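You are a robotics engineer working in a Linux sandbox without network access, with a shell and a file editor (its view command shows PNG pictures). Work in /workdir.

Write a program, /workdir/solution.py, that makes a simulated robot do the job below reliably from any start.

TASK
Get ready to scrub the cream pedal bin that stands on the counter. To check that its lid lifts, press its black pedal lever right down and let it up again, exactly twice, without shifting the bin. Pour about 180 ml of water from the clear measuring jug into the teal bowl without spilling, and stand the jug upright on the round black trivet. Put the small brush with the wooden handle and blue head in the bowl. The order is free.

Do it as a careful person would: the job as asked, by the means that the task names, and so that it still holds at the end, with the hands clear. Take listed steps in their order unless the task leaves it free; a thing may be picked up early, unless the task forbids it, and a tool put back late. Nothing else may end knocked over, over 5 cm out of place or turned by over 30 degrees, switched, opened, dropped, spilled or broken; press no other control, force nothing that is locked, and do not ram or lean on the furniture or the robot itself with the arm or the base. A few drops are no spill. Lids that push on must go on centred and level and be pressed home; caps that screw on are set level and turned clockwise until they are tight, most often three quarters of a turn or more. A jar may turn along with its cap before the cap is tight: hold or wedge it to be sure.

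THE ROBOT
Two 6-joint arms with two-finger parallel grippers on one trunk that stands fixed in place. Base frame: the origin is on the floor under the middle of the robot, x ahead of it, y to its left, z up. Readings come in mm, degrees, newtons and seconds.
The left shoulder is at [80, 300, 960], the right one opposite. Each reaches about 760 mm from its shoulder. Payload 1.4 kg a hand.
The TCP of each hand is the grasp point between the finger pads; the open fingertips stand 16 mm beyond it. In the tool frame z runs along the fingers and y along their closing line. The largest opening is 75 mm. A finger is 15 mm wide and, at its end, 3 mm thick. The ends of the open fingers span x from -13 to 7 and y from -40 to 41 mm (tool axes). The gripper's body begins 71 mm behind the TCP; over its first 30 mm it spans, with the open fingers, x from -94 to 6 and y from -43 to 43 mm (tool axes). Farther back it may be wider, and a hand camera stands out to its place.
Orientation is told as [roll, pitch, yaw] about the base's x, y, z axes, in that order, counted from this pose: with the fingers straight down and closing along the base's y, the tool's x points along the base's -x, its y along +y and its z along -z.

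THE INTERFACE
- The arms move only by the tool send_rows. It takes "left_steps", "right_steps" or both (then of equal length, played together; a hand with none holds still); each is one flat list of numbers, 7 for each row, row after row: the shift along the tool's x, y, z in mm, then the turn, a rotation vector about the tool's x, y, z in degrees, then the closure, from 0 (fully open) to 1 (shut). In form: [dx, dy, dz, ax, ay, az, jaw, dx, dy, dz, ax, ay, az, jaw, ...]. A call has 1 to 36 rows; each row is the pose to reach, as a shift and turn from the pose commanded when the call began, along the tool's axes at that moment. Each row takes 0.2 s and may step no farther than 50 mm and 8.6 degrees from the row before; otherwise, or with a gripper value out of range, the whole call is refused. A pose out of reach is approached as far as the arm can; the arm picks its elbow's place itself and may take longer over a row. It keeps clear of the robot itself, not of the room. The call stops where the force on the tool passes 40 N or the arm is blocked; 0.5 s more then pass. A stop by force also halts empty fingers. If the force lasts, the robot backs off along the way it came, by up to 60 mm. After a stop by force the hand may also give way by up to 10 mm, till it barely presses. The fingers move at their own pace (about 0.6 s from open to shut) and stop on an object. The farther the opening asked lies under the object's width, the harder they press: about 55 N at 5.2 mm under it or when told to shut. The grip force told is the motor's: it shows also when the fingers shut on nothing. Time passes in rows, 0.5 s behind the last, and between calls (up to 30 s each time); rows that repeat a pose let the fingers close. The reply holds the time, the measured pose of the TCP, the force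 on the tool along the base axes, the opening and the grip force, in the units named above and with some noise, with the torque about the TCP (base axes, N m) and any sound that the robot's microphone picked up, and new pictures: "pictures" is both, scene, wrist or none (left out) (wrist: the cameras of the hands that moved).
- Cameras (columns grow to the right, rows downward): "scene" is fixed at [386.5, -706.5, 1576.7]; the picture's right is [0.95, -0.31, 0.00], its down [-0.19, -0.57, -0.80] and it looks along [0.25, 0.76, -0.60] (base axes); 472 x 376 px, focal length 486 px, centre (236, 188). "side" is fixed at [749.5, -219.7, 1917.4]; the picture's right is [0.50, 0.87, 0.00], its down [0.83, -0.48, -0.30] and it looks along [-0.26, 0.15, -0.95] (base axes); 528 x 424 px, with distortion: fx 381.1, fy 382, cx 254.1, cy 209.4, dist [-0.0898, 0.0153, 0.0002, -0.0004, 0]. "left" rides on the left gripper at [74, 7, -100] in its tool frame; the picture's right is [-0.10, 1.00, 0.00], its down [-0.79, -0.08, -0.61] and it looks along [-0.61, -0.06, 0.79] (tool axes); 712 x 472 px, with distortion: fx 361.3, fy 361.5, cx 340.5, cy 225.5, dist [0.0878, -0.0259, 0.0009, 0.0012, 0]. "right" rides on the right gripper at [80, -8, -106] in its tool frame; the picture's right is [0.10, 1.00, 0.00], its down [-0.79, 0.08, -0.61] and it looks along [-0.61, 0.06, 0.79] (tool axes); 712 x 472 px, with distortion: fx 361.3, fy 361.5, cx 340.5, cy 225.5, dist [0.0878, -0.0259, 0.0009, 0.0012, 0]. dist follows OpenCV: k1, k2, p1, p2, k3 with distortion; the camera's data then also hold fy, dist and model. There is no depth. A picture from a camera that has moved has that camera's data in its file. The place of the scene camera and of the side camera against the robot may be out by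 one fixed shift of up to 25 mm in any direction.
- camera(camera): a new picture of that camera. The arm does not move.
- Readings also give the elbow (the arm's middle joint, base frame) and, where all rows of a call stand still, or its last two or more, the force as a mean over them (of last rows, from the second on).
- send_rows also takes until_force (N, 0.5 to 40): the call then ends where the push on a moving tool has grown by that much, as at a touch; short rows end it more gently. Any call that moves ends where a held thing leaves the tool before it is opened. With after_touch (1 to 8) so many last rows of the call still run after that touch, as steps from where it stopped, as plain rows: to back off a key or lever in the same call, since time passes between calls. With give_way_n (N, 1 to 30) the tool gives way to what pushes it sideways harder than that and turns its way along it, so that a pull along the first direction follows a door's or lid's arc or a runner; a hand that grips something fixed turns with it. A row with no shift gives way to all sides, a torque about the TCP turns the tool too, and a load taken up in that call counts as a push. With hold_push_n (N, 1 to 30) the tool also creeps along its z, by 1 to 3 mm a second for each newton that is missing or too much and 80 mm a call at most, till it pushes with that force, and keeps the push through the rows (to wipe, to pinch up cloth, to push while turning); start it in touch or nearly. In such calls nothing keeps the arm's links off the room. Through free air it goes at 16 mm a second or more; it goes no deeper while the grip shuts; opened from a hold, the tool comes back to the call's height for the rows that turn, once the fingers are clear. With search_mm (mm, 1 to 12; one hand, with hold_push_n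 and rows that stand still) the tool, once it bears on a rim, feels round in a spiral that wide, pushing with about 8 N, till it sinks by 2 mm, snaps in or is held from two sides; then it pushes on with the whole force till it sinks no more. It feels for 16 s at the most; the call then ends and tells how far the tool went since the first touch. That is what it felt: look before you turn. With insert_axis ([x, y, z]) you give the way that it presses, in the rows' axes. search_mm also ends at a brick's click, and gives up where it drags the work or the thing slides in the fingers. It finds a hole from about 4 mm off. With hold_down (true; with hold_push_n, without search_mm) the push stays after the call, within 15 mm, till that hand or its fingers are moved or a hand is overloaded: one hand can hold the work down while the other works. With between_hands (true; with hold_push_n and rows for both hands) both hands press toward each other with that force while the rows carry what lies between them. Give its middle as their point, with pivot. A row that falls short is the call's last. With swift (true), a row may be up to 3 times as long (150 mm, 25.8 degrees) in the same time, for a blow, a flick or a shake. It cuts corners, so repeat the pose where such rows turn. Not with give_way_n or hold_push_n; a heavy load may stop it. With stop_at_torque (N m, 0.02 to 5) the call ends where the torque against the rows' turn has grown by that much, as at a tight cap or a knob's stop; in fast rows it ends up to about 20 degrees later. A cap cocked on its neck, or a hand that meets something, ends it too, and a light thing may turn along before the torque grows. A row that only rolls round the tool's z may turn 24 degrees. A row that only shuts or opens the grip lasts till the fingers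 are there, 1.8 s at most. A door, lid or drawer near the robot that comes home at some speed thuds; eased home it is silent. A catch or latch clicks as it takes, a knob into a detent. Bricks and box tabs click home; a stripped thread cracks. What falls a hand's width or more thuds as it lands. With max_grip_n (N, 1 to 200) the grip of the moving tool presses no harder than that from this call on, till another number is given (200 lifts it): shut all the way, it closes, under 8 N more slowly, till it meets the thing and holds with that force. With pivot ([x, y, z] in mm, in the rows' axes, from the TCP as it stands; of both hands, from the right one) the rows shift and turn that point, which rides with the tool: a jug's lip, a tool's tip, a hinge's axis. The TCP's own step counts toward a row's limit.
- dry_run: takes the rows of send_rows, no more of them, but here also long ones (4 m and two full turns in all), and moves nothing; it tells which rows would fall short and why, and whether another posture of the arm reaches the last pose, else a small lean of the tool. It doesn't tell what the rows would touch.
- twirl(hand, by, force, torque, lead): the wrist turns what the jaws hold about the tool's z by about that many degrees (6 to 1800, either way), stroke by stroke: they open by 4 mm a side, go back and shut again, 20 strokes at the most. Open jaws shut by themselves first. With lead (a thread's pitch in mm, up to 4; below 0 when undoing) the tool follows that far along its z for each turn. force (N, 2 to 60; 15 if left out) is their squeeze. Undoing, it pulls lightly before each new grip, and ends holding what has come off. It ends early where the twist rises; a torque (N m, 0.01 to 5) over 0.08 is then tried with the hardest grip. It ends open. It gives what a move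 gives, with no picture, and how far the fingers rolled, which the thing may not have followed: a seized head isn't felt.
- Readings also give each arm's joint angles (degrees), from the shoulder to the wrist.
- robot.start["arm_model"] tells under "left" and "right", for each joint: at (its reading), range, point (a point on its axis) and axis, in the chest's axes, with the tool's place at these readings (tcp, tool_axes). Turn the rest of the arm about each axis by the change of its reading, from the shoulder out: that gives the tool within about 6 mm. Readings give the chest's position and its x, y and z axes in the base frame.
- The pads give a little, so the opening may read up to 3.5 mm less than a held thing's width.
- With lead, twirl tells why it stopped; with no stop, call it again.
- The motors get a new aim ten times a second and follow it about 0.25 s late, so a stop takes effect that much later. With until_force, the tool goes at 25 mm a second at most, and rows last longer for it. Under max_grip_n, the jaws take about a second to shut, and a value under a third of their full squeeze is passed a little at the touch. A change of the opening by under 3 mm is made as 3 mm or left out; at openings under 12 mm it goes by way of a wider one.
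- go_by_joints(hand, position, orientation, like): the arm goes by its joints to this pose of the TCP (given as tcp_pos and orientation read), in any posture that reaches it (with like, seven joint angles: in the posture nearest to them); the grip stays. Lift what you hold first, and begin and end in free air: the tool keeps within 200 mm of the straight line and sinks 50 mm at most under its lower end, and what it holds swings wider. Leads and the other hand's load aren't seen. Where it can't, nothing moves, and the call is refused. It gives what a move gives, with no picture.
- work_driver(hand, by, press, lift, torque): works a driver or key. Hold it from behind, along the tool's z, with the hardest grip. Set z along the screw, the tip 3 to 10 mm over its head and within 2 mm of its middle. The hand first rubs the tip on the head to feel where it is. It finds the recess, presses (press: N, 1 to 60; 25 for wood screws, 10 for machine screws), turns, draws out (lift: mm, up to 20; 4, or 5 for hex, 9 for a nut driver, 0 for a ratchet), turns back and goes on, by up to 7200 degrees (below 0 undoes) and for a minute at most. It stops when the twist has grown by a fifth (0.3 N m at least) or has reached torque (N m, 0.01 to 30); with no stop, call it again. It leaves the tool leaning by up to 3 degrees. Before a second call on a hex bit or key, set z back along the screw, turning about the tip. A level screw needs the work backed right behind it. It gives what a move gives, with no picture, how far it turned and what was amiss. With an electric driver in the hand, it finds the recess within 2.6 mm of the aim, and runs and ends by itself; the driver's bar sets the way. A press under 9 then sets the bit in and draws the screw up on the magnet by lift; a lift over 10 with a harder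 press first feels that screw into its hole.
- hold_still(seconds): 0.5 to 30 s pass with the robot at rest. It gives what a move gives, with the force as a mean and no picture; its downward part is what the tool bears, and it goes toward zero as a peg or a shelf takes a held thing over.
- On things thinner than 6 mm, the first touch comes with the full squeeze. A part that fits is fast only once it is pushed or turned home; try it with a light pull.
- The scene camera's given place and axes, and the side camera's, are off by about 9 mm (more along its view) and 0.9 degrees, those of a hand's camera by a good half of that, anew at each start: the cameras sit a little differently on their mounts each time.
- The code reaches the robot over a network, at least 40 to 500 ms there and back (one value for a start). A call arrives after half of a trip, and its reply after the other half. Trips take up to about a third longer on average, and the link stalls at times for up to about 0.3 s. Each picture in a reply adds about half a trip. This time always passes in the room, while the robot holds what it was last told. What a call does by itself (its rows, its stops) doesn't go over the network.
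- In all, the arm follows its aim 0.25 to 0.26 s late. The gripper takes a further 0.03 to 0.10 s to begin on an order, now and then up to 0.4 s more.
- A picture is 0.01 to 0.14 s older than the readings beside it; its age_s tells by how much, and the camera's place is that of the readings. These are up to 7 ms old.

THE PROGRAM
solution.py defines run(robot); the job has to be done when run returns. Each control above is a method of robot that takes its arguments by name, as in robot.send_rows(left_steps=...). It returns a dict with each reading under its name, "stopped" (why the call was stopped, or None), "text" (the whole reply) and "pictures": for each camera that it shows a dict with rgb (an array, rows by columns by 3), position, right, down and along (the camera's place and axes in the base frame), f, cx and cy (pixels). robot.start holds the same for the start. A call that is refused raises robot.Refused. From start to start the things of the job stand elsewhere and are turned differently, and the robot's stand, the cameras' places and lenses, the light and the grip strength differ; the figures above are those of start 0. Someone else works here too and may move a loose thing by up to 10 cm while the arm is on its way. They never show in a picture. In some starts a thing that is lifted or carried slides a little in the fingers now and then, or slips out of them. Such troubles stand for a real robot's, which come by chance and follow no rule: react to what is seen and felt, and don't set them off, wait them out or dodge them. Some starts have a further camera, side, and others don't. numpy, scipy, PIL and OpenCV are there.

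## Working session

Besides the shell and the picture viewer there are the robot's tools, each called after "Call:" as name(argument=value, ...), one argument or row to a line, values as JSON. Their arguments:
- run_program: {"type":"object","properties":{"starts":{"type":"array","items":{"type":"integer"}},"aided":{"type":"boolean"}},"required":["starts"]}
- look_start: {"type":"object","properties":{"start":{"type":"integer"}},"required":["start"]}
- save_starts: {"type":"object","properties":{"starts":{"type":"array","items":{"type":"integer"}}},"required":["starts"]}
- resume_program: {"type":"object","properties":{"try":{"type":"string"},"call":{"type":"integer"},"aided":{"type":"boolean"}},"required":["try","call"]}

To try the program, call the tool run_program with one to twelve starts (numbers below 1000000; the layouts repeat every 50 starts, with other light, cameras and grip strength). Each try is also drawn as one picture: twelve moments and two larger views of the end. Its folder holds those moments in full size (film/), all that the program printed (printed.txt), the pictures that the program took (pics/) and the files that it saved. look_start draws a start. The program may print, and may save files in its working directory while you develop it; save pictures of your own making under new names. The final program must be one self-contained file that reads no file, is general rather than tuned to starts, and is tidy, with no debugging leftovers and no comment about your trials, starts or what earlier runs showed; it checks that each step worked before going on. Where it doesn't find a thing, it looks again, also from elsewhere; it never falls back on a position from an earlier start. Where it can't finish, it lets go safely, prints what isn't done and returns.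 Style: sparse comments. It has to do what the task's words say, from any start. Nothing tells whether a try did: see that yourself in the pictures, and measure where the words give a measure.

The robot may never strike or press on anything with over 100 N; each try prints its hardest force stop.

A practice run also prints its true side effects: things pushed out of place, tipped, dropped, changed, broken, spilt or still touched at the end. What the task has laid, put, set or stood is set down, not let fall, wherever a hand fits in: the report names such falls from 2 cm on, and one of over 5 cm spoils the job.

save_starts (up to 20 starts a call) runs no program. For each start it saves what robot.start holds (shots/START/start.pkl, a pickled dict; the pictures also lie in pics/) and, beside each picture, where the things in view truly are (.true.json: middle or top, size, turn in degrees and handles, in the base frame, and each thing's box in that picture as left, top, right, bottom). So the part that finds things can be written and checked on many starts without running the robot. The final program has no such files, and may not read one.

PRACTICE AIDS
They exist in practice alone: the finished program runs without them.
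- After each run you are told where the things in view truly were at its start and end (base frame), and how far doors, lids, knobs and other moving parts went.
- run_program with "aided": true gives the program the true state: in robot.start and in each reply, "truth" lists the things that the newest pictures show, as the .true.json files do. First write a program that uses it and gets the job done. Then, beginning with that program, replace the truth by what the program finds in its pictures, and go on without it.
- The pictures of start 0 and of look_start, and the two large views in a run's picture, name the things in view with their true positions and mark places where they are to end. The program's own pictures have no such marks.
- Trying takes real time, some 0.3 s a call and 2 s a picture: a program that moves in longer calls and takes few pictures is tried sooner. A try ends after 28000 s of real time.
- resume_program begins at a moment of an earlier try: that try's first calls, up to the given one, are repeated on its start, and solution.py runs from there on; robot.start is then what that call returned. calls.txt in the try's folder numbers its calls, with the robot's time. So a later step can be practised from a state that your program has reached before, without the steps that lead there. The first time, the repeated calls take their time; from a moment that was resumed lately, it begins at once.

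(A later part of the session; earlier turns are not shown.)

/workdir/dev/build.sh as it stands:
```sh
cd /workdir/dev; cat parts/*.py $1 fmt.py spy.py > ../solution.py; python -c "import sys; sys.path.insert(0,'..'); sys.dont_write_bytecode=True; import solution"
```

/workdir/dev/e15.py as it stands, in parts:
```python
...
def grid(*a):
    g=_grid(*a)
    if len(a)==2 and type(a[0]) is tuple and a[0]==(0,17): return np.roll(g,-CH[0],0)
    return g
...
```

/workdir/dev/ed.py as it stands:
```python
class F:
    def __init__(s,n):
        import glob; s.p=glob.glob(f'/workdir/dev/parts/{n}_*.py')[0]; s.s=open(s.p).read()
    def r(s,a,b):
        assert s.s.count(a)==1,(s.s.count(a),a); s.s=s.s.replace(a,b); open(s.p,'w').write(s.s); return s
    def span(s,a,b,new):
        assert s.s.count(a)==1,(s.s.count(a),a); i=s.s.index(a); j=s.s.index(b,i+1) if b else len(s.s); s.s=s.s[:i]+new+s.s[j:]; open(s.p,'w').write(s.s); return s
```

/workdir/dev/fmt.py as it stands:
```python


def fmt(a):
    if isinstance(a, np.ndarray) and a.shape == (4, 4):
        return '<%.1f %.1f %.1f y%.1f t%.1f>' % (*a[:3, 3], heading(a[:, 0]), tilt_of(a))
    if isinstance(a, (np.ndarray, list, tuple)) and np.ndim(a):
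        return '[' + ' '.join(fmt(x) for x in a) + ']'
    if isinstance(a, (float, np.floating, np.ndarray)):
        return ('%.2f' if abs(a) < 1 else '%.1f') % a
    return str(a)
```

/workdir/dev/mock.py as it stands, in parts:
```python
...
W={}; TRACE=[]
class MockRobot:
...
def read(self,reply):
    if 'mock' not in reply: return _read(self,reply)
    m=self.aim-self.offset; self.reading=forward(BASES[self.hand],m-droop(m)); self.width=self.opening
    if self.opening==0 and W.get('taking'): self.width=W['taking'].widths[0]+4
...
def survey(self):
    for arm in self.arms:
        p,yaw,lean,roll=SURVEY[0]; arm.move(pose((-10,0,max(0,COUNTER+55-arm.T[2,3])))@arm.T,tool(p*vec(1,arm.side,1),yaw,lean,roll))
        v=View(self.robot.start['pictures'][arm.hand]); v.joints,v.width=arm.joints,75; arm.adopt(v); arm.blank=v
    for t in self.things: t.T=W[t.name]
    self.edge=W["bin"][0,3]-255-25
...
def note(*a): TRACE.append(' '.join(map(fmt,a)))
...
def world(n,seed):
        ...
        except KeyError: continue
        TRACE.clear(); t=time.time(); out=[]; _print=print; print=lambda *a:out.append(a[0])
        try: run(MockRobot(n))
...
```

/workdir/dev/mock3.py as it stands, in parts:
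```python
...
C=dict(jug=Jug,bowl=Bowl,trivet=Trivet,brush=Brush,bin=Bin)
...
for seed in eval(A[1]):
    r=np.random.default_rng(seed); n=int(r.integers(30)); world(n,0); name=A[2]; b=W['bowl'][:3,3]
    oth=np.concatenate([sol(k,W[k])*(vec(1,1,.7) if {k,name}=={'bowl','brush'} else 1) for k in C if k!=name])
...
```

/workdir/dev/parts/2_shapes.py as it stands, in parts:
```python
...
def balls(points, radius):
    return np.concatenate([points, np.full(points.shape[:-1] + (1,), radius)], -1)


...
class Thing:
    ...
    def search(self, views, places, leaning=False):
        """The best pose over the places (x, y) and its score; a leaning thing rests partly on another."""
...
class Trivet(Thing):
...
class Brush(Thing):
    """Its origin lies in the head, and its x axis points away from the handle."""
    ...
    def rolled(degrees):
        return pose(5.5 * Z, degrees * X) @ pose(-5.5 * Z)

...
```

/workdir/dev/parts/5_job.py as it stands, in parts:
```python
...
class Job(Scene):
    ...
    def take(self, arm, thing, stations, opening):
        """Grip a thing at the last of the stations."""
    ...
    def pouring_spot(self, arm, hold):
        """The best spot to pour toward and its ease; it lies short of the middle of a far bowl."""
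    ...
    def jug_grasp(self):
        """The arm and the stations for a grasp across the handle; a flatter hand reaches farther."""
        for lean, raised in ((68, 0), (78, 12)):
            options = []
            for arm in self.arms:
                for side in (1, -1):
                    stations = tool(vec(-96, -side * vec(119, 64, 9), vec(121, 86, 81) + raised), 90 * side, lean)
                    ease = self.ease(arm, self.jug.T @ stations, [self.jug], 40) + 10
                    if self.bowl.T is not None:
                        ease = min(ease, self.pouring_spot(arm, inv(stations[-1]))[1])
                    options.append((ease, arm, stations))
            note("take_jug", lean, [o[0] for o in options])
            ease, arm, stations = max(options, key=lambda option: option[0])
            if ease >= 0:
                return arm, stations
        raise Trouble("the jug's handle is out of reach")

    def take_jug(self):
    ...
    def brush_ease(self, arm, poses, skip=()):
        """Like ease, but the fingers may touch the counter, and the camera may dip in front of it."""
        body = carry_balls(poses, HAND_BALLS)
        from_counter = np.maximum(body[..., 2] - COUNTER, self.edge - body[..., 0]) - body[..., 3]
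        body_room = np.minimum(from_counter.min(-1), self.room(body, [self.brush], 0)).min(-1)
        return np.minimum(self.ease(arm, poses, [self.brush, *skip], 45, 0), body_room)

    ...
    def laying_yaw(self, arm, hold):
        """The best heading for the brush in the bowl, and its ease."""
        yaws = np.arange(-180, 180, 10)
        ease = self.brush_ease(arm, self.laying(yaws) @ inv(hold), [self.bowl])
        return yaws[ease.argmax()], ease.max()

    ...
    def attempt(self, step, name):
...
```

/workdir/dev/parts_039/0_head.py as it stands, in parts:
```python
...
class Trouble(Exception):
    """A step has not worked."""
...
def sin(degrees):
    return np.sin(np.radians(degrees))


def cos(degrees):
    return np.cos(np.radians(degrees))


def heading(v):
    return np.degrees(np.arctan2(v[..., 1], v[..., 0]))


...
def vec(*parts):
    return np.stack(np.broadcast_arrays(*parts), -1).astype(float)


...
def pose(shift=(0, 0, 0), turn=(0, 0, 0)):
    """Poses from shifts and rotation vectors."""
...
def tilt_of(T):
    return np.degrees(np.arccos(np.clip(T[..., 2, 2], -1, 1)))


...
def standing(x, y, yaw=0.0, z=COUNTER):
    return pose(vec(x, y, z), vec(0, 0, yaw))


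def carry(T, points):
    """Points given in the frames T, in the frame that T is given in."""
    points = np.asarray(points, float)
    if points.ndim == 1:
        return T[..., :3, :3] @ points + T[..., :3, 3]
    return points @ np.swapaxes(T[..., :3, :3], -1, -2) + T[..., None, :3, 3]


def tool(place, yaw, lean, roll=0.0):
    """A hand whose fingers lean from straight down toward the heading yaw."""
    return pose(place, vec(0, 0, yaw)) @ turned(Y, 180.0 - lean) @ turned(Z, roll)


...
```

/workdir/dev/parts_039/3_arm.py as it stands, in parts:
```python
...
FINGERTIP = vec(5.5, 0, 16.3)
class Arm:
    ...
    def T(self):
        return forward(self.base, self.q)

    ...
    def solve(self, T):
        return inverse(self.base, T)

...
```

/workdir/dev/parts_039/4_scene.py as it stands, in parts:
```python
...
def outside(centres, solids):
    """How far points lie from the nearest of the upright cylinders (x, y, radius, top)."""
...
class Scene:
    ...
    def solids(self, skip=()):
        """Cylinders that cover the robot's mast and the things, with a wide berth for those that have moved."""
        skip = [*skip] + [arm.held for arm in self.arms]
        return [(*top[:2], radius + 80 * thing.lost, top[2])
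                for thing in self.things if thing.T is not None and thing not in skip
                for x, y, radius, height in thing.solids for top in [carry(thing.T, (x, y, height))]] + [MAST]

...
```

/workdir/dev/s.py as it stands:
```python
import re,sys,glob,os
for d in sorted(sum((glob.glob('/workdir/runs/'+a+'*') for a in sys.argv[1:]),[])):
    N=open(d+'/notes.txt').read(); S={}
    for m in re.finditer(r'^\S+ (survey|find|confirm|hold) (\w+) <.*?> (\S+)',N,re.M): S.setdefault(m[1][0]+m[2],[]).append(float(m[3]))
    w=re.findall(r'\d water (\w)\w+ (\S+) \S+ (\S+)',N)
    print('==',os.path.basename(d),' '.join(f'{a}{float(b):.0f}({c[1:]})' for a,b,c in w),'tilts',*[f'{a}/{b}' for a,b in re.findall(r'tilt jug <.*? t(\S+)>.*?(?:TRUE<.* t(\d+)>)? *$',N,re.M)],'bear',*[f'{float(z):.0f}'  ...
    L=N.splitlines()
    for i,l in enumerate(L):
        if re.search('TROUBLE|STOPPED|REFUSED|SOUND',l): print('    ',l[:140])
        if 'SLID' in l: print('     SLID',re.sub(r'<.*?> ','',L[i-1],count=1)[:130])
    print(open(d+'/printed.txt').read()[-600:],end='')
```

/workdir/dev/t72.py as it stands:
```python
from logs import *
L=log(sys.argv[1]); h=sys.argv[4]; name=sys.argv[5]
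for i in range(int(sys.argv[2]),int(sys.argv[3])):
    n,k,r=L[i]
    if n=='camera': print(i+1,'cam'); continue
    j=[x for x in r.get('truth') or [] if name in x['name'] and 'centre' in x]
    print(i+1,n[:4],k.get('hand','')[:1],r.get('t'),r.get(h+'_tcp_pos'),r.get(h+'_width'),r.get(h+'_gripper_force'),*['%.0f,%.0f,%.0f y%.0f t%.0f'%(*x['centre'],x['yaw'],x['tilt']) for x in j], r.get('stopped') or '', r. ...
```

```bash
cd /workdir/dev && sed -i "s/print=lambda \*a:out.append(a\[0\])/print=lambda *a:a[0].startswith('The bowl') or out.append(a[0])/" mock.py mock2.py mock3.py && cat > t83.py <<'EOF'
import sys
A=sys.argv; sys.argv=['x']; __name__='m'
exec(open('/workdir/dev/mock.py').read())
for n,d,along,lean in ((24,(14,67),-135,50),(24,(14,67),-162,50),(17,(37,-21),-150,50),(17,(57,-17),-135,50),(5,(92,-36),-135,55),(21,(35,-33),-162,50)):
    world(n,0); W['brush']=pose((*d,0))@W['brush']; W['jug']=standing(W['trivet'][0,3]+9,W['trivet'][1,3]-7,-90 if n==5 else 90,Trivet.TOP)
    job=Job(MockRobot(n)); job.survey(); self=job; brush=job.brush; arm=job.arms[0]
    grasp = tool((along, 0, -2), 0, lean) @ pose(-FINGERTIP)
    stations = pose(grid(0, 0, (35, 15, 0))) @ grasp @ pose(grid(0, 0, (-45, -15, 0)))
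    q=arm.solve(brush.T@stations); C=arm.balls(q,45); print(n,d,q[-1])
    for t in job.things:
        if t is brush: continue
        g=outside(C[...,:3],job.solids([o for o in job.things if o is not t]))-C[...,3]
        k=np.argsort(g.min(0))[:3]
        if g.min()<10: print('   ',t.name,[(int(i),int(g[:,i].argmin()),int(g[:,i].min()),C[g[:,i].argmin(),i].round().astype(int).tolist()) for i in k])
EOF
python t83.py
```

```text
24 (14, 67) [-12.7  23.2  81.9  53.  -46.1  60.9]
    bin [(30, 2, -13, [509, 199, 1099, 44]), (4, 2, -3, [489, 164, 967, 13]), (3, 2, 0, [483, 152, 971, 20])]
24 (14, 67) [ -9.   22.3  82.8  56.8 -47.4  66. ]
    bin [(30, 2, -9, [508, 229, 1094, 44]), (3, 2, -1, [479, 179, 971, 20]), (4, 2, -1, [486, 191, 967, 13])]
17 (37, -21) [-47.1  44.7  50.3  46.   34.1 -34.7]
    trivet [(7, 2, -11, [510, -92, 921, 6]), (8, 2, -9, [502, -91, 934, 11]), (9, 2, 2, [493, -91, 954, 18])]
17 (57, -17) [-44.   50.9  39.5  48.9  32.2 -31.8]
    trivet [(8, 2, -9, [537, -88, 934, 11]), (7, 2, -9, [545, -89, 921, 6]), (9, 2, 2, [528, -88, 954, 18])]
    jug [(13, 2, -5, [539, -94, 1020, 20]), (20, 2, -1, [530, -98, 1043, 14]), (12, 2, 0, [524, -94, 990, 20])]
5 (92, -36) [-43.9  60.5  25.1  48.6  34.6 -28.9]
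    trivet [(7, 2, -11, [580, -108, 921, 6]), (8, 2, -10, [570, -107, 933, 11]), (9, 2, 1, [559, -107, 952, 18])]
    jug [(13, 2, -25, [565, -113, 1019, 20]), (8, 2, -22, [570, -107, 933, 11]), (9, 2, -21, [559, -107, 952, 18])]
21 (35, -33) [-49.2  44.9  49.7  47.5  35.5 -36.7]
    trivet [(7, 2, -3, [496, -104, 921, 6]), (8, 2, -2, [488, -103, 934, 11]), (9, 2, 6, [479, -103, 954, 18])]
```

```bash
cd /workdir/dev && python - <<'EOF'
from ed import F
F(5).span('''    def take_brush(self):''','''        # The head may lie under''','''    def brush_grasp(self):
        """The arm, the stations and the opening for a grasp; in a tight spot the hand opens less and leans aside."""
        roll = heading(self.brush.T[2, [2, 1]])
        for opening, asides, least in ((45, [0], 0), (30, (0, -12, 12), -4)):
            options = []
            for along, yaw, lean in grid((-162, -150, -135, -115, -90, -65), (0, 180), np.arange(0, 61, 5)):
                grasp = tool((along, 0, -2), yaw, lean) @ pose(-FINGERTIP)
                way = pose(grid(0, 0, (35, 15, 0))) @ grasp @ pose(grid(0, 0, (-45, -15, 0)))
                for arm in self.arms:
                    _, laying_ease = self.laying_yaw(arm, inv(grasp))
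                    for aside in asides:
                        stations = Brush.rolled(aside - roll) @ way
                        ease = min(self.brush_ease(arm, self.brush.T @ stations, opening=opening), laying_ease)
                        merit = min(ease, 22) - 0.15 * lean - 0.006 * (along + 128) ** 2 - 0.5 * abs(aside)
                        options += [(merit, arm, stations, opening)] * int(ease >= least)
            if options:
                return max(options, key=lambda option: option[0])[1:]
        raise Trouble("the brush is out of reach")

    def take_brush(self):
        arm, stations, opening = self.brush_grasp()
        note("take_brush", arm.hand, opening, self.brush_ease(arm, self.brush.T @ stations, opening=opening), carry(stations[-1], FINGERTIP)[0], 180 - tilt_of(stations[-1]), stations[-1][2, 1])
        self.take(arm, self.brush, stations, opening)

''').r('def brush_ease(self, arm, poses, skip=()):','def brush_ease(self, arm, poses, skip=(), opening=45):').r('[self.brush, *skip], 45, 0)','[self.brush, *skip], opening, 0)').r('''                        options += [(merit, arm, stations, opening)] * int(ease >= least)
''','''                        if ease >= least:
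                            options.append((merit, arm, stations, opening))
''')
EOF
sh build.sh; python mock3.py "[19,110,112,78,58,74,3]" brush x | cut -c1-150; sed 's/n=int(r.integers(30))/n=24/' mock3.py > mock4.py; python mock4.py "range(30)" brush x | cut -c1-150
```

```text
19 17 [630  30] [ 37 -21] brush left 30 -1.1 -162.0 50.0 0.00
110 17 [630  30] [ 57 -17] brush left 30 -1.3 -115.0 55.9 -0.21
112 5 [630  30] [ 92 -36] Not done: putting the brush in the bowl (the brush is out of reach)
78 21 [630  30] [ 35 -33] brush left 30 2.5 -162.0 50.0 0.00
58 15 [630  30] [ 39 -37] brush left 30 5.3 -162.0 50.0 0.00
74 5 [630  30] [ 74 -18] brush left 45 0.47 -135.0 50.0 0.00
3 24 [580 -20] [ 7 87] brush left 45 0.85 -162.0 50.0 0.00
bad 1
0 24 [580 -20] [-36 -42] brush left 45 17.7 -162.0 45.0 0.00
1 24 [580 -20] [-24  60] brush left 45 17.7 -162.0 45.0 0.00
2 24 [580 -20] [-4 57] brush left 45 4.1 -135.0 50.0 0.00
3 24 [580 -20] [46 27] brush left 30 3.4 -115.0 51.0 0.21
4 24 [580 -20] [44 -6] brush left 30 12.3 -150.0 46.2 0.21
5 24 [580 -20] [ 29 -83] brush left 30 4.9 -150.0 46.2 0.21
6 24 [580 -20] [-42  45] brush left 45 17.7 -162.0 45.0 0.00
7 24 [580 -20] [  8 -52] brush left 45 17.7 -162.0 45.0 0.00
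8 24 [580 -20] [-46  87] brush left 45 17.7 -162.0 45.0 0.00
9 24 [580 -20] [ 39 -41] brush left 30 10.5 -162.0 46.2 0.21
10 24 [580 -20] [ 50 -14] brush left 30 6.7 -150.0 46.2 0.21
11 24 [580 -20] [-33 -24] brush left 45 17.7 -162.0 45.0 0.00
12 24 [580 -20] [ 0 96] brush left 45 1.7 -135.0 50.0 0.00
13 24 [580 -20] [ 60 -68] Not done: putting the brush in the bowl (the brush is out of reach)
14 24 [580 -20] [ 30 -53] brush left 30 13.9 -162.0 46.2 0.21
15 24 [580 -20] [-31 -83] brush left 45 17.7 -162.0 45.0 0.00
16 24 [580 -20] [-29 -28] brush left 45 17.7 -162.0 45.0 0.00
17 24 [580 -20] [ 27 -41] brush left 45 0.61 -150.0 45.0 0.00
18 24 [580 -20] [-8 44] brush left 45 11.7 -150.0 45.0 0.00
19 24 [580 -20] [-6 43] brush left 45 9.7 -150.0 45.0 0.00
20 24 [580 -20] [-12  66] brush left 45 12.7 -150.0 45.0 0.00
21 24 [580 -20] [ 14 -74] brush left 45 2.2 -150.0 50.0 0.00
22 24 [580 -20] [-34  38] brush left 45 17.7 -162.0 45.0 0.00
23 24 [580 -20] [-27 -73] brush left 45 17.7 -162.0 45.0 0.00
24 24 [580 -20] [-31  56] brush left 45 17.7 -162.0 45.0 0.00
25 24 [580 -20] [21 33] brush left 30 17.1 -150.0 46.2 0.21
26 24 [580 -20] [ 28 -67] brush left 30 8.8 -150.0 46.2 0.21
27 24 [580 -20] [-18 -55] brush left 45 17.7 -162.0 45.0 0.00
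28 24 [580 -20] [ 55 -74] Not done: putting the brush in the bowl (the brush is out of reach)
29 24 [580 -20] [28 29] brush left 30 17.1 -150.0 46.2 0.21
bad 2
```

```bash
cd /workdir/dev && cat > e16.py <<'EOF'
# ---- experiment: only the brush, with the tight-spot grasp forced
_be=Job.brush_ease
def brush_ease(self,arm,poses,skip=(),opening=None):
    e=_be(self,arm,poses,skip,opening or 45)
    if opening and (opening==45 or abs(poses[-1][2,1])<.1): return -50
    return e
Job.brush_ease=brush_ease
def run(robot):
    job=Job(robot)
    job.attempt(job.survey,'any'); job.attempt(job.lay_brush,'putting'); job.attempt(job.finish,'clearing')
EOF
sh build.sh e16.py; (python mock3.py "range(40)" jug > m1.txt &  python mock3.py "range(40)" bowl > m2.txt; wait); cut -c1-150 m1.txt m2.txt; grep -h "TROUBLE.*no longer" ../runs/0{2[0-9],3[0-48],41}_*/notes.txt | cut -d' ' -f2- | sort | uniq -c; ls -d ../runs/0{2[0-9],3[0-48],41}_* | wc -l
```

```text
33 26 [630 130] [-2 75] jug 68 [-131.6 -26.0 -134.2 6.3] Not done: pouring 180 ml into the bowl (the right arm cannot reach far enough)
bad 1
3 24 [580 -20] [ 54 -15] Not done: putting the brush in the bowl (the brush is out of reach)
13 26 [630 130] [94  1] Not done: pouring 180 ml into the bowl (the jug's handle is out of reach)
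18 26 [630 130] [95  4] Not done: pouring 180 ml into the bowl (the jug's handle is out of reach)
20 26 [630 130] [81 -7] Not done: pouring 180 ml into the bowl (the jug's handle is out of reach)
32 26 [630 130] [ 96 -17] Not done: pouring 180 ml into the bowl (the jug's handle is out of reach)
34 1 [630  30] [ 92 -21] Not done: putting the brush in the bowl (the brush is out of reach)
39 29 [630  30] [ 86 -13] Not done: putting the brush in the bowl (the brush is out of reach)
bad 7
      1 TROUBLE the bowl is no longer where it was 
      4 TROUBLE the brush is no longer where it was 
      2 TROUBLE the jug is no longer where it was 
67
```

Call:
run_program(
  starts=[300,302,324,311],
  aided=true,
)

```text
start 300: the program ran to its end; ended at 159 s after 61 calls; force stops 0; side effects: none; picture: runs/042_start300/film.png
truly, at the start (base frame, mm): pedal middle [570.0, 200.0, 954.0], turned to -0.0 degrees (shut 0.0, open 6.0); measuring jug middle [743.0, -224.0, 987.0], turned -96.0 degrees; teal bowl middle [630.0, -20.0, 949.0], turned -90.0 degrees; trivet top [560.0, -240.0, 933.0], turned -90.0 degrees; pastry brush middle [550.0, -98.0, 921.0], turned 0.0 degrees; trivet middle [560.0, -240.0, 924.0], turned -90.0 degrees; front right burner knob middle [574.0, 570.0, 848.0], turned to 0.0 degrees (shut 0.0, open 190.0); pedal bin middle [720.0, 200.0, 1087.0], turned -90.0 degrees; back right burner knob middle [574.0, 670.0, 848.0], turned to 0.0 degrees (shut 0.0, open 190.0); top kitchen unit drawer middle [788.0, 194.0, 790.0], slid to 0.0 (shut 0.0, open 635.0); left pot cupboard door middle [517.0, -334.0, 518.0], turned to 0.0 degrees (shut 0.0, open 108.0)
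truly, at the end (base frame, mm): pedal middle [570.0, 200.0, 954.0], turned to -0.0 degrees (shut 0.0, open 6.0); measuring jug middle [743.0, -224.0, 987.0], turned -96.0 degrees; teal bowl middle [630.0, -20.0, 949.0], turned -90.0 degrees; trivet top [560.0, -240.0, 933.0], turned -90.0 degrees; pastry brush middle [590.0, -44.0, 976.0], turned 30.0 degrees; mushroom gills middle [563.0, -584.0, 940.0], turned -90.0 degrees; mushroom gills middle [571.0, -574.0, 940.0], turned -90.0 degrees; mushroom gills middle [562.0, -606.0, 940.0], turned -90.0 degrees; mushroom gills middle [590.0, -571.0, 940.0], turned -90.0 degrees; mushroom gills middle [566.0, -622.0, 940.0], turned -90.0 degrees; mushroom stem middle [590.0, -600.0, 951.0], turned -90.0 degrees; trivet middle [560.0, -240.0, 924.0], turned -90.0 degrees; portobello mushroom middle [590.0, -600.0, 933.0], turned -90.0 degrees; mushroom gills middle [609.0, -574.0, 940.0], turned -90.0 degrees; mushroom gills middle [578.0, -628.0, 940.0], turned -90.0 degrees; mushroom gills middle [617.0, -584.0, 940.0], turned -90.0 degrees
truly, parts that move: pedal turns from 0 (shut) to 6 (open) degrees: -0 at the start, -0 to -0 on the way, -0 at the end; front right burner knob turns from 0 (shut) to 190 (open) degrees: 0 at the start, 0 to 0 on the way, 0 at the end; back right burner knob turns from 0 (shut) to 190 (open) degrees: 0 at the start, 0 to 0 on the way, 0 at the end; top kitchen unit drawer slides from 0 (shut) to 635 (open) mm: 0 at the start, 0 to 0 on the way, 0 at the end; left pot cupboard door turns from 0 (shut) to 108 (open) degrees: 0 at the start, 0 to 0 on the way, 0 at the end; pedal bin lid turns from 0 (shut) to 94 (open) degrees: -0 at the start, -0 to -0 on the way, -0 at the end

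start 302: the program ran to its end; ended at 192 s after 88 calls; force stops 0; side effects: none; picture: runs/042_start302/film.png
truly, at the start (base frame, mm): pedal middle [470.0, 250.0, 954.0], turned to -0.0 degrees (shut 0.0, open 6.0); measuring jug middle [630.0, -165.0, 987.0], turned -90.0 degrees; teal bowl middle [530.0, 30.0, 949.0], turned -90.0 degrees; trivet top [441.0, -260.0, 933.0], turned -177.0 degrees; pastry brush middle [450.0, -48.0, 921.0], turned 0.0 degrees; mushroom gills middle [463.0, -534.0, 940.0], turned -90.0 degrees; mushroom gills middle [462.0, -556.0, 940.0], turned -90.0 degrees; mushroom gills middle [471.0, -524.0, 940.0], turned -90.0 degrees; mushroom gills middle [466.0, -572.0, 940.0], turned -90.0 degrees; mushroom gills middle [490.0, -521.0, 940.0], turned -90.0 degrees; mushroom stem middle [490.0, -550.0, 951.0], turned -90.0 degrees; portobello mushroom middle [490.0, -550.0, 933.0], turned -90.0 degrees; mushroom gills middle [478.0, -578.0, 940.0], turned -90.0 degrees; mushroom gills middle [509.0, -524.0, 940.0], turned -90.0 degrees; trivet middle [441.0, -260.0, 924.0], turned -177.0 degrees; mushroom gills middle [517.0, -534.0, 940.0], turned -90.0 degrees
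truly, at the end (base frame, mm): pedal middle [470.0, 250.0, 954.0], turned to -0.0 degrees (shut 0.0, open 6.0); measuring jug middle [630.0, -165.0, 987.0], turned -90.0 degrees; teal bowl middle [530.0, 30.0, 949.0], turned -90.0 degrees; trivet top [441.0, -260.0, 933.0], turned -177.0 degrees; pastry brush middle [492.0, 53.0, 978.0], turned -28.0 degrees; mushroom gills middle [463.0, -534.0, 940.0], turned -90.0 degrees; mushroom gills middle [471.0, -524.0, 940.0], turned -90.0 degrees; mushroom gills middle [462.0, -556.0, 940.0], turned -90.0 degrees; mushroom gills middle [490.0, -521.0, 940.0], turned -90.0 degrees; mushroom gills middle [466.0, -572.0, 940.0], turned -90.0 degrees; mushroom stem middle [490.0, -550.0, 951.0], turned -90.0 degrees; mushroom gills middle [509.0, -524.0, 940.0], turned -90.0 degrees; portobello mushroom middle [490.0, -550.0, 933.0], turned -90.0 degrees; trivet middle [441.0, -260.0, 924.0], turned -177.0 degrees; mushroom gills middle [478.0, -578.0, 940.0], turned -90.0 degrees; mushroom gills middle [517.0, -534.0, 940.0], turned -90.0 degrees
truly, parts that move: pedal turns from 0 (shut) to 6 (open) degrees: -0 at the start, -0 to -0 on the way, -0 at the end; pedal bin lid turns from 0 (shut) to 94 (open) degrees: -0 at the start, -0 to -0 on the way, -0 at the end; top kitchen unit drawer slides from 0 (shut) to 635 (open) mm: 0 at the start, 0 to 0 on the way, 0 at the end

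start 324: the program ran to its end; ended at 216 s after 100 calls; force stops 0; side effects: none; picture: runs/042_start324/film.png
truly, at the start (base frame, mm): pedal middle [520.0, 200.0, 954.0], turned to -0.0 degrees (shut 0.0, open 6.0); measuring jug middle [680.0, -215.0, 987.0], turned -90.0 degrees; teal bowl middle [580.0, -20.0, 949.0], turned -90.0 degrees; trivet top [500.0, -306.0, 933.0], turned -170.0 degrees; pastry brush middle [452.0, -22.0, 921.0], turned -83.0 degrees; trivet middle [500.0, -306.0, 924.0], turned -170.0 degrees; front right burner knob middle [524.0, 570.0, 848.0], turned to 0.0 degrees (shut 0.0, open 190.0); mushroom gills middle [521.0, -574.0, 940.0], turned -90.0 degrees; mushroom gills middle [513.0, -584.0, 940.0], turned -90.0 degrees; mushroom gills middle [540.0, -571.0, 940.0], turned -90.0 degrees; mushroom gills middle [512.0, -606.0, 940.0], turned -90.0 degrees; mushroom gills middle [559.0, -574.0, 940.0], turned -90.0 degrees; portobello mushroom middle [540.0, -600.0, 933.0], turned -90.0 degrees; mushroom stem middle [540.0, -600.0, 951.0], turned -90.0 degrees; mushroom gills middle [516.0, -622.0, 940.0], turned -90.0 degrees; mushroom gills middle [567.0, -584.0, 940.0], turned -90.0 degrees
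truly, at the end (base frame, mm): pedal middle [520.0, 200.0, 954.0], turned to -0.0 degrees (shut 0.0, open 6.0); measuring jug middle [680.0, -215.0, 987.0], turned -90.0 degrees; teal bowl middle [580.0, -20.0, 949.0], turned -90.0 degrees; trivet top [500.0, -306.0, 933.0], turned -170.0 degrees; pastry brush middle [535.0, 1.0, 977.0], turned -30.0 degrees; trivet middle [500.0, -306.0, 924.0], turned -170.0 degrees; mushroom gills middle [513.0, -584.0, 940.0], turned -90.0 degrees; mushroom gills middle [521.0, -574.0, 940.0], turned -90.0 degrees; mushroom gills middle [512.0, -606.0, 940.0], turned -90.0 degrees; mushroom gills middle [540.0, -571.0, 940.0], turned -90.0 degrees; mushroom gills middle [516.0, -622.0, 940.0], turned -90.0 degrees; mushroom stem middle [540.0, -600.0, 951.0], turned -90.0 degrees; mushroom gills middle [559.0, -574.0, 940.0], turned -90.0 degrees; portobello mushroom middle [540.0, -600.0, 933.0], turned -90.0 degrees; mushroom gills middle [528.0, -628.0, 940.0], turned -90.0 degrees; mushroom gills middle [567.0, -584.0, 940.0], turned -90.0 degrees
truly, parts that move: pedal turns from 0 (shut) to 6 (open) degrees: -0 at the start, -0 to -0 on the way, -0 at the end; front right burner knob turns from 0 (shut) to 190 (open) degrees: 0 at the start, 0 to 0 on the way, 0 at the end; pedal bin lid turns from 0 (shut) to 94 (open) degrees: -0 at the start, -0 to -0 on the way, -0 at the end; top kitchen unit drawer slides from 0 (shut) to 635 (open) mm: 0 at the start, 0 to 0 on the way, 0 at the end; second kitchen unit drawer slides from 0 (shut) to 635 (open) mm: 0 at the start, 0 to 0 on the way, 0 at the end; back right burner knob turns from 0 (shut) to 190 (open) degrees: 0 at the start, 0 to 0 on the way, 0 at the end

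start 311: the program ran to its end; ended at 140 s after 60 calls; force stops 0; side effects: none; picture: runs/042_start311/film.png
truly, at the start (base frame, mm): pedal middle [520.0, 300.0, 954.0], turned to -0.0 degrees (shut 0.0, open 6.0); measuring jug middle [699.0, -132.0, 987.0], turned -90.0 degrees; teal bowl middle [580.0, 80.0, 949.0], turned -90.0 degrees; trivet top [534.0, -170.0, 933.0], turned -179.0 degrees; pastry brush middle [500.0, 2.0, 921.0], turned 0.0 degrees; trivet middle [534.0, -170.0, 924.0], turned -179.0 degrees; mushroom gills middle [513.0, -484.0, 940.0], turned -90.0 degrees; mushroom gills middle [521.0, -474.0, 940.0], turned -90.0 degrees; mushroom gills middle [512.0, -506.0, 940.0], turned -90.0 degrees; mushroom gills middle [540.0, -471.0, 940.0], turned -90.0 degrees; mushroom gills middle [516.0, -522.0, 940.0], turned -90.0 degrees; mushroom gills middle [559.0, -474.0, 940.0], turned -90.0 degrees; portobello mushroom middle [540.0, -500.0, 933.0], turned -90.0 degrees; mushroom stem middle [540.0, -500.0, 951.0], turned -90.0 degrees; mushroom gills middle [528.0, -528.0, 940.0], turned -90.0 degrees; mushroom gills middle [567.0, -484.0, 940.0], turned -90.0 degrees
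truly, at the end (base frame, mm): pedal middle [520.0, 300.0, 954.0], turned to -0.0 degrees (shut 0.0, open 6.0); measuring jug middle [699.0, -132.0, 987.0], turned -90.0 degrees; teal bowl middle [580.0, 80.0, 949.0], turned -90.0 degrees; trivet top [534.0, -170.0, 933.0], turned -179.0 degrees; pastry brush middle [536.0, 97.0, 977.0], turned -21.0 degrees; mushroom gills middle [513.0, -484.0, 940.0], turned -90.0 degrees; mushroom gills middle [512.0, -506.0, 940.0], turned -90.0 degrees; mushroom gills middle [521.0, -474.0, 940.0], turned -90.0 degrees; mushroom gills middle [516.0, -522.0, 940.0], turned -90.0 degrees; mushroom stem middle [540.0, -500.0, 951.0], turned -90.0 degrees; mushroom gills middle [540.0, -471.0, 940.0], turned -90.0 degrees; mushroom gills middle [528.0, -528.0, 940.0], turned -90.0 degrees; portobello mushroom middle [540.0, -500.0, 933.0], turned -90.0 degrees; mushroom gills middle [559.0, -474.0, 940.0], turned -90.0 degrees; mushroom gills middle [552.0, -528.0, 940.0], turned -90.0 degrees; mushroom gills middle [567.0, -484.0, 940.0], turned -90.0 degrees
truly, parts that move: pedal turns from 0 (shut) to 6 (open) degrees: -0 at the start, -0 to -0 on the way, -0 at the end; pedal bin lid turns from 0 (shut) to 94 (open) degrees: -0 at the start, -0 to -0 on the way, -0 at the end; top kitchen unit drawer slides from 0 (shut) to 635 (open) mm: 0 at the start, 0 to 0 on the way, 0 at the end
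```

Call:
resume_program(
  try="041_start274",
  call=188,
  aided=true,
)

```text
start 274: the program crashed; ended at 328 s after 0 calls; force stops 0; side effects: none; picture: runs/043_start274/film.png
truly, at the start (base frame, mm): pedal middle [520.0, 200.0, 954.0], turned to -0.0 degrees (shut 0.0, open 6.0); measuring jug middle [680.0, -215.0, 987.0], turned -90.0 degrees; teal bowl middle [580.0, -20.0, 949.0], turned -90.0 degrees; trivet top [500.0, -306.0, 933.0], turned -170.0 degrees; pastry brush middle [452.0, -22.0, 921.0], turned -83.0 degrees; trivet middle [500.0, -306.0, 924.0], turned -170.0 degrees; front right burner knob middle [524.0, 570.0, 848.0], turned to 0.0 degrees (shut 0.0, open 190.0); mushroom gills middle [521.0, -574.0, 940.0], turned -90.0 degrees; mushroom gills middle [513.0, -584.0, 940.0], turned -90.0 degrees; mushroom gills middle [540.0, -571.0, 940.0], turned -90.0 degrees; mushroom gills middle [512.0, -606.0, 940.0], turned -90.0 degrees; mushroom gills middle [559.0, -574.0, 940.0], turned -90.0 degrees; portobello mushroom middle [540.0, -600.0, 933.0], turned -90.0 degrees; mushroom stem middle [540.0, -600.0, 951.0], turned -90.0 degrees; mushroom gills middle [516.0, -622.0, 940.0], turned -90.0 degrees; mushroom gills middle [567.0, -584.0, 940.0], turned -90.0 degrees
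truly, at the end (base frame, mm): pedal middle [520.0, 200.0, 954.0], turned to -0.0 degrees (shut 0.0, open 6.0); measuring jug middle [512.0, -320.0, 1005.0], turned -61.0 degrees; teal bowl middle [580.0, -20.0, 949.0], turned -90.0 degrees; trivet top [500.0, -306.0, 933.0], turned -170.0 degrees; pastry brush middle [466.0, 45.0, 921.0], turned -83.0 degrees; pedal bin middle [670.0, 200.0, 1087.0], turned -90.0 degrees; pedal bin lid middle [669.0, 200.0, 1278.0], turned to -0.0 degrees (shut 0.0, open 94.0); trivet middle [500.0, -306.0, 924.0], turned -170.0 degrees; top kitchen unit drawer middle [738.0, 194.0, 790.0], slid to 0.0 (shut 0.0, open 635.0)
truly, parts that move: pedal turns from 0 (shut) to 6 (open) degrees: -0 at the start, -0 to 6.5 on the way, -0 at the end; front right burner knob turns from 0 (shut) to 190 (open) degrees: 0 at the start, 0 to 0 on the way, 0 at the end; left pot cupboard door turns from 0 (shut) to 108 (open) degrees: 0 at the start, 0 to 0 on the way, 0 at the end; pedal bin lid turns from 0 (shut) to 94 (open) degrees: -0 at the start, -0 to -0 on the way, -0 at the end; top kitchen unit drawer slides from 0 (shut) to 635 (open) mm: 0 at the start, 0 to 0 on the way, 0 at the end; second kitchen unit drawer slides from 0 (shut) to 635 (open) mm: 0 at the start, 0 to 0 on the way, 0 at the end
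Traceback (most recent call last):
  File "solution.py", line 1745, in run
    try: _run(Spy(robot))
         ~~~~^^^^^^^^^^^^
  File "solution.py", line 1692, in run
    job=Job(robot)
  File "solution.py", line 1302, in __init__
    super().__init__(robot)
    ~~~~~~~~~~~~~~~~^^^^^^^
  File "solution.py", line 1094, in __init__
    self.arms = [Arm(robot, hand) for hand in BASES]
                 ~~~^^^^^^^^^^^^^
  File "solution.py", line 845, in __init__
    self.mount = self.given_mount = inv(self.reading) @ View(robot.start["pictures"][hand]).T
                                                             ~~~~~~~~~~~~~~~~~~~~~~~^^^^^^
KeyError: 'left'

During handling of the above exception, another exception occurred:

Traceback (most recent call last):
  File "solution.py", line 1748, in run
    note('cpu', round(time.process_time() - t), 'time', LOG[-1][2].get('t'))
                                                        ~~~^^^^
IndexError: list index out of range
```

```bash
cd /workdir/dev && python s.py 042 | cut -c1-150; grep -hE "take_brush|gripped|hold|put " ../runs/042_start{302,324}/notes.txt | cut -c1-150; python - <<'EOF'
from ed import F
F(5).span('''    def jug_grasp(self):''','''    def take_jug(self):''','''    def jug_grasp(self):
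        """The arm and the stations for a grasp across the handle; a flatter hand reaches farther."""
        options = []
        for lean, side in grid((68, 78), (1, -1)):
            heights = vec(121, 86, 81) + 1.2 * (lean - 68)
            stations = tool(vec(-96, -side * vec(119, 64, 9), heights), 90 * side, lean)
            for arm in self.arms:
                ease = self.ease(arm, self.jug.T @ stations, [self.jug], 40) + 10
                if self.bowl.T is not None:
                    ease = min(ease, self.pouring_spot(arm, inv(stations[-1]))[1])
                if ease >= 0:
                    options.append((min(ease, 14 + 0.05 * ease) - 0.4 * lean, arm, stations))
                    note("take_jug", arm.hand, lean, side, ease)
        if not options:
            raise Trouble("no arm can both take the jug and pour with it")
        return max(options, key=lambda option: option[0])[1:]

''')
EOF
sh build.sh; python mock3.py "[33]" jug x | cut -c1-150;  python mock.py "range(0,30)" "[0]" x | grep -o "^[0-9]* \|take_jug[^']*\|TROUBLE[^']*" | tr '\n' ' ' | sed 's/take_jug //g'
```

```text
== 042_start300  tilts bear low: hbrush0.24 cpu 60 time 158.5 
== 042_start302  tilts bear low: hbrush0.27 cpu 69 time 191.6 
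     46/15 STOPPED stopped in row 11 (left hand): the held thing left the tool; the commanded pose is now the measured one 
     47/15 TROUBLE stopped in row 11 (left hand): the held thing left the tool; the commanded pose is now the measured one 
== 042_start311  tilts bear low: hbrush0.26 cpu 62 time 140.0 
== 042_start324  tilts bear low: cbrush0.18 hbrush0.24 cpu 83 time 215.7 
     43/15 STOPPED stopped in row 8 (left hand): the held thing left the tool; the commanded pose is now the measured one 
     44/15 TROUBLE stopped in row 8 (left hand): the held thing left the tool; the commanded pose is now the measured one 
     58/20 TROUBLE the brush is no longer where it was 
32/13 take_brush left 30 50.4 -135.0 46.2 -0.21 
45/15 gripped brush 15.6 <-142.2 0.6 19.6 y-167.9 t133.3> TRUE<525 -48 916 y1 t0>
58/19 take_brush left 30 50.0 -135.0 46.2 -0.21 
70/21 gripped brush 16.3 <-140.5 0.9 19.1 y-168.1 t133.0> TRUE<518 -77 916 y-10 t0>
72/22 hold brush <515.6 -101.5 990.9 y-18.0 t11.0> 0.28 0.28 [5.6 -0.66 -1.9] [0.80 0.15 1.1] TRUE<511 -93 993 y-17 t2>
75/23 hold brush <552.3 14.9 1005.1 y-28.6 t1.7> 0.27 0.27 [0.80 -0.53 -0.82] [1.1 0.73 1.2] TRUE<550 22 993 y-28 t13>
79/24 put brush <552.4 11.2 947.9 y-30.0 t19.3> <551.1 12.1 947.6 y-30.2 t19.4> TRUE<552 21 944 y-28 t23>
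32/13 take_brush left 30 16.7 -150.0 46.2 0.21 
42/15 gripped brush 16.4 <-156.8 -2.3 18.6 y168.6 t133.3> TRUE<461 -96 916 y-84 t0>
55/19 take_brush left 30 16.8 -150.0 46.2 0.21 
73/26 take_brush left 30 5.5 -135.0 46.2 0.21 
82/28 gripped brush 15.9 <-142.5 -1.3 19.2 y168.0 t133.4> TRUE<487 -10 916 y-84 t0>
84/29 hold brush <452.8 -11.6 995.7 y-83.7 t11.7> 0.29 0.28 [-5.1 -0.51 0.61] [-0.36 2.5 0.12] TRUE<458 -9 991 y-83 t4>
87/30 hold brush <583.9 -27.3 1002.3 y-30.0 t3.3> 0.24 0.23 [-9.5 -0.50 0.96] [-0.06 2.9 0.32] TRUE<591 -27 989 y-30 t13>
91/31 put brush <595.3 -33.7 947.9 y-30.0 t19.3> <596.3 -36.4 951.9 y-30.1 t18.6> TRUE<594 -33 941 y-30 t25>
33 26 [630 130] [-2 75] jug right 68.0 -1.0 6.3 jug right 78.0 -1.0 11.6
bad 0
0  right 68.0 -1.0 17.7 right 78.0 -1.0 5.1 1  right 68.0 -1.0 17.7 right 78.0 -1.0 5.1 2  right 68.0 -1.0 17.7 right 78.0 -1.0 5.1 3  right 68.0 -1.0 17.7 right 78.0 -1.0 5.1 4  right 68.0 -1.0 18.0 right 78.0 -1.0 7.8 5  right 68.0 1.0 17.7 right 78.0 1.0 5.1 6  right 68.0 -1.0 17.7 right 78.0 -1.0 5.1 7  right 68.0 -1.0 17.7 right 78.0 -1.0 5.1 8  right 68.0 1.0 32.4 right 78.0 1.0 21.8 9  right 68.0 -1.0 17.7 right 78.0 -1.0 5.1 10  right 68.0 -1.0 17.7 right 78.0 -1.0 5.1 11  right 68.0 -1.0 17.7 right 78.0 -1.0 5.1 12  right 68.0 -1.0 17.7 right 78.0 -1.0 5.1 13  right 68.0 -1.0 17.7 right 78.0 -1.0 5.1 14  right 68.0 -1.0 17.7 right 78.0 -1.0 5.1 15  right 68.0 -1.0 17.7 right 78.0 -1.0 5.1 16  right 68.0 -1.0 17.7 right 78.0 -1.0 5.1 17  right 68.0 -1.0 21.3 right 78.0 -1.0 10.9 18  right 68.0 -1.0 17.7 right 78.0 -1.0 5.1 19  right 68.0 -1.0 17.7 right 78.0 -1.0 5.1 20  right 68.0 -1.0 17.7 right 78.0 -1.0 5.1 21  right 68.0 -1.0 17.7 right 78.0 -1.0 5.1 22  right 68.0 -1.0 17.7 right 78.0 -1.0 5.1 23  right 68.0 -1.0 17.7 right 78.0 -1.0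 5.1 24  right 68.0 -1.0 17.7 right 78.0 -1.0 5.1 25  right 68.0 -1.0 17.7 right 78.0 -1.0 5.1 26  right 68.0 -1.0 6.3 right 78.0 -1.0 5.1 27  right 68.0 -1.0 17.7 right 78.0 -1.0 5.1 28  right 68.0 -1.0 17.7 right 78.0 -1.0 5.1 29  right 68.0 -1.0 17.7 right 78.0 -1.0 5.1 
```

```bash
cd /workdir/dev && cat logs.py; cat > t84.py <<'EOF'
import re,glob,os,numpy as np
R=[]
for d in sorted(glob.glob('/workdir/runs/0[2-9]*')):
    try: L=open(d+'/notes.txt').read().splitlines()
    except: continue
    for i,l in enumerate(L):
        m=re.match(r'(\d+)/\S+ gripped brush (\S+) <(\S+) (\S+) (\S+) y(\S+) t(\S+)>',l)
        if m:
            w,x,y,z,yaw,t=map(float,m.groups()[1:]); lean=180-t
            tip=z-16.3*np.cos(np.radians(lean))-5.5*np.sin(np.radians(lean))
            ap=[k for k in L[:i] if 'approach brush' in k][-1]; zb=float(re.search(r'<\S+ \S+ (\S+)',ap)[1])
            nxt=[]
            for k in L[i+1:]:
                if 'INJECT' in k or ' put ' in k or 'STEP' in k: break
                if 'STOPPED' in k: nxt.append(k[:45])
            R.append((w,tip,zb-915,bool(nxt)))
            if nxt: print(os.path.basename(d),m[1],w,x,'tip %.1f'%tip,'zb %.1f'%(zb-915),nxt, l[l.index('TRUE'):])
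R=np.array(R); print(len(R)); print(np.percentile(R[R[:,3]==0],[0,5,25,50,75,95,100],axis=0).round(1))
EOF
python t84.py
```

```text
import pickle,glob,os,sys
def log(run):
    lp=f'/tmp/{run}.log.pkl'
    if not os.path.exists(lp): pickle.dump(pickle.load(open(f'/workdir/runs/{run}/views.pkl','rb'))[1],open(lp,'wb'))
    return pickle.load(open(lp,'rb'))
def runs(*pre): return [os.path.basename(os.path.dirname(p)) for a in pre for p in sorted(glob.glob(f'/workdir/runs/{a}*/views.pkl'))]
033_start105 113 16.0 -144.4 tip 1.9 zb -0.9 ['114/30 STOPPED stopped in row 10 (left hand):'] TRUE<624 -48 916 y-1 t0>
038_start127 126 16.1 -140.4 tip 1.4 zb -0.3 ['127/39 STOPPED stopped in row 15 (left hand):'] TRUE<474 -98 916 y0 t0>
038_start129 184 16.3 -143.3 tip 1.6 zb -1.1 ['185/39 STOPPED stopped in row 9 (left hand): '] TRUE<624 -46 916 y2 t0>
038_start129 209 15.9 -141.5 tip 1.3 zb -0.9 ['213/46 STOPPED stopped in row 13 (left hand):'] TRUE<619 -67 916 y-8 t0>
039_start103 263 16.0 -143.0 tip 2.0 zb -2.2 ['264/60 STOPPED stopped in row 13 (right hand)'] TRUE<500 -107 913 y20 t179>
039_start112 311 16.1 -142.9 tip -1.7 zb -0.5 ['312/74 STOPPED stopped in row 10 (left hand):'] TRUE<377 10 912 y-39 t179>
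040_start154 334 16.1 -141.6 tip 0.3 zb -1.2 ['335/80 STOPPED stopped in row 18 (right hand)'] TRUE<574 -98 916 y-1 t0>
040_start177 105 16.0 -140.9 tip 1.6 zb -0.4 ['106/35 STOPPED stopped in row 13 (left hand):'] TRUE<474 -98 916 y0 t0>
040_start177 199 16.1 -141.4 tip -2.5 zb -0.3 ['200/59 STOPPED stopped in row 16 (left hand):'] TRUE<294 -78 912 y-20 t178>
042_start302 45 15.6 -142.2 tip 4.4 zb -0.8 ['46/15 STOPPED stopped in row 11 (left hand): '] TRUE<525 -48 916 y1 t0>
042_start324 42 16.4 -156.8 tip 3.4 zb 0.7 ['43/15 STOPPED stopped in row 8 (left hand): t'] TRUE<461 -96 916 y-84 t0>
120
[[15.3 -4.  -3.4  0. ]
 [15.8 -2.3 -1.4  0. ]
 [16.   1.  -0.9  0. ]
 [16.1  1.5 -0.5  0. ]
 [16.2  1.9 -0.2  0. ]
 [16.4  2.6  6.9  0. ]
 [16.7  4.  67.4  0. ]]
```

```bash
cd /workdir/dev && for a in "033_start105 113 left" "038_start127 126 left" "038_start129 184 left" "038_start129 212 left" "039_start103 263 right" "039_start112 311 left" "040_start154 334 right" "040_start177 105 left" "040_start177 199 left" "042_start302 45 left" "042_start324 42 left"; do set -- $a; echo $1; python t72.py $1 $(($2-1)) $(($2+1)) $3 brush | cut -c1-110; done; rm -f /tmp/*.log.pkl
```

```text
033_start105
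113 send l 483.3 [485.6, -42.1, 926.3] 16.0 53.7 550,-47,921 y-1 t0  
114 send  486.5 [484.8, -43.7, 958.8] 0.0 41.3 545,-60,921 y-11 t0 stopped in row 10 (left hand): the held thi
038_start127
126 send l 301.3 [332.2, -101.1, 934.6] 16.1 59.7 400,-98,921 y0 t0  
127 send  305.2 [331.8, -102.0, 999.9] 0.0 39.9 388,-111,921 y-14 t0 stopped in row 15 (left hand): the held t
038_start129
184 send l 329.8 [479.4, -54.5, 935.4] 16.3 56.8 550,-49,921 y2 t0  
185 send  332.6 [478.2, -53.4, 965.8] 0.0 43.5 546,-57,921 y-8 t0 stopped in row 9 (left hand): the held thing
038_start129
212 send l 381.5 [473.8, -51.4, 1019.3] 15.9 56.8 541,-66,1001 y-16 t1  
213 send  385.1 [526.7, 85.6, 1072.5] 0.0 39.2 574,44,979 y-27 t29 stopped in row 13 (left hand): the held thi
039_start103
263 send r 454.1 [513.9, -99.8, 937.0] 16.0 57.6 570,-82,920 y20 t179  
264 send  457.6 [543.6, -115.6, 985.8] 0.0 35.5 589,-98,920 y19 t179 stopped in row 13 (right hand): the held 
039_start112
311 send l 630.3 [377.6, 4.2, 932.1] 16.1 60.1 435,-37,919 y-39 t179  
312 send  633.3 [379.3, 3.0, 971.6] 0.0 36.8 439,-24,919 y-29 t179 stopped in row 10 (left hand): the held thi
040_start154
334 send r 585.3 [430.6, -91.4, 936.8] 16.1 54.2 500,-97,921 y-1 t0  
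335 send  589.8 [413.7, -90.8, 1016.4] 0.0 39.4 468,-107,920 y-14 t0 stopped in row 18 (right hand): the held 
040_start177
105 send l 266.6 [331.7, -101.7, 934.5] 16.0 60.4 400,-98,921 y0 t0  
106 send  269.7 [333.1, -102.5, 987.0] 0.0 42.3 393,-110,921 y-14 t0 stopped in row 13 (left hand): the held t
040_start177
199 send l 439.9 [296.2, -83.9, 931.4] 16.1 59.2 363,-103,920 y-20 t178  
200 send  444.0 [309.9, -99.5, 1013.0] 0.0 46.1 351,-130,926 y-9 t36 stopped in row 16 (left hand): the held t
042_start302
45 send l 107.8 [388.1, -42.9, 929.6] 15.6 54.4 451,-49,921 y1 t0  
46 send  110.8 [388.6, -43.4, 966.8] 0.0 37.3 445,-63,921 y-11 t0 stopped in row 11 (left hand): the held thin
042_start324
42 send l 98.6 [440.1, 48.1, 941.1] 16.4 55.1 453,-22,921 y-84 t0  
43 send  101.3 [442.5, 48.6, 972.6] 0.0 42.2 455,-20,921 y-84 t0 stopped in row 8 (left hand): the held thing 
```

```bash
cd /workdir && cp -r dev/parts dev/parts_043 && sh dev/build.sh && df -h /workdir | tail -1
```

```text
/dev/vda        252G   14G   68G  17% /
```

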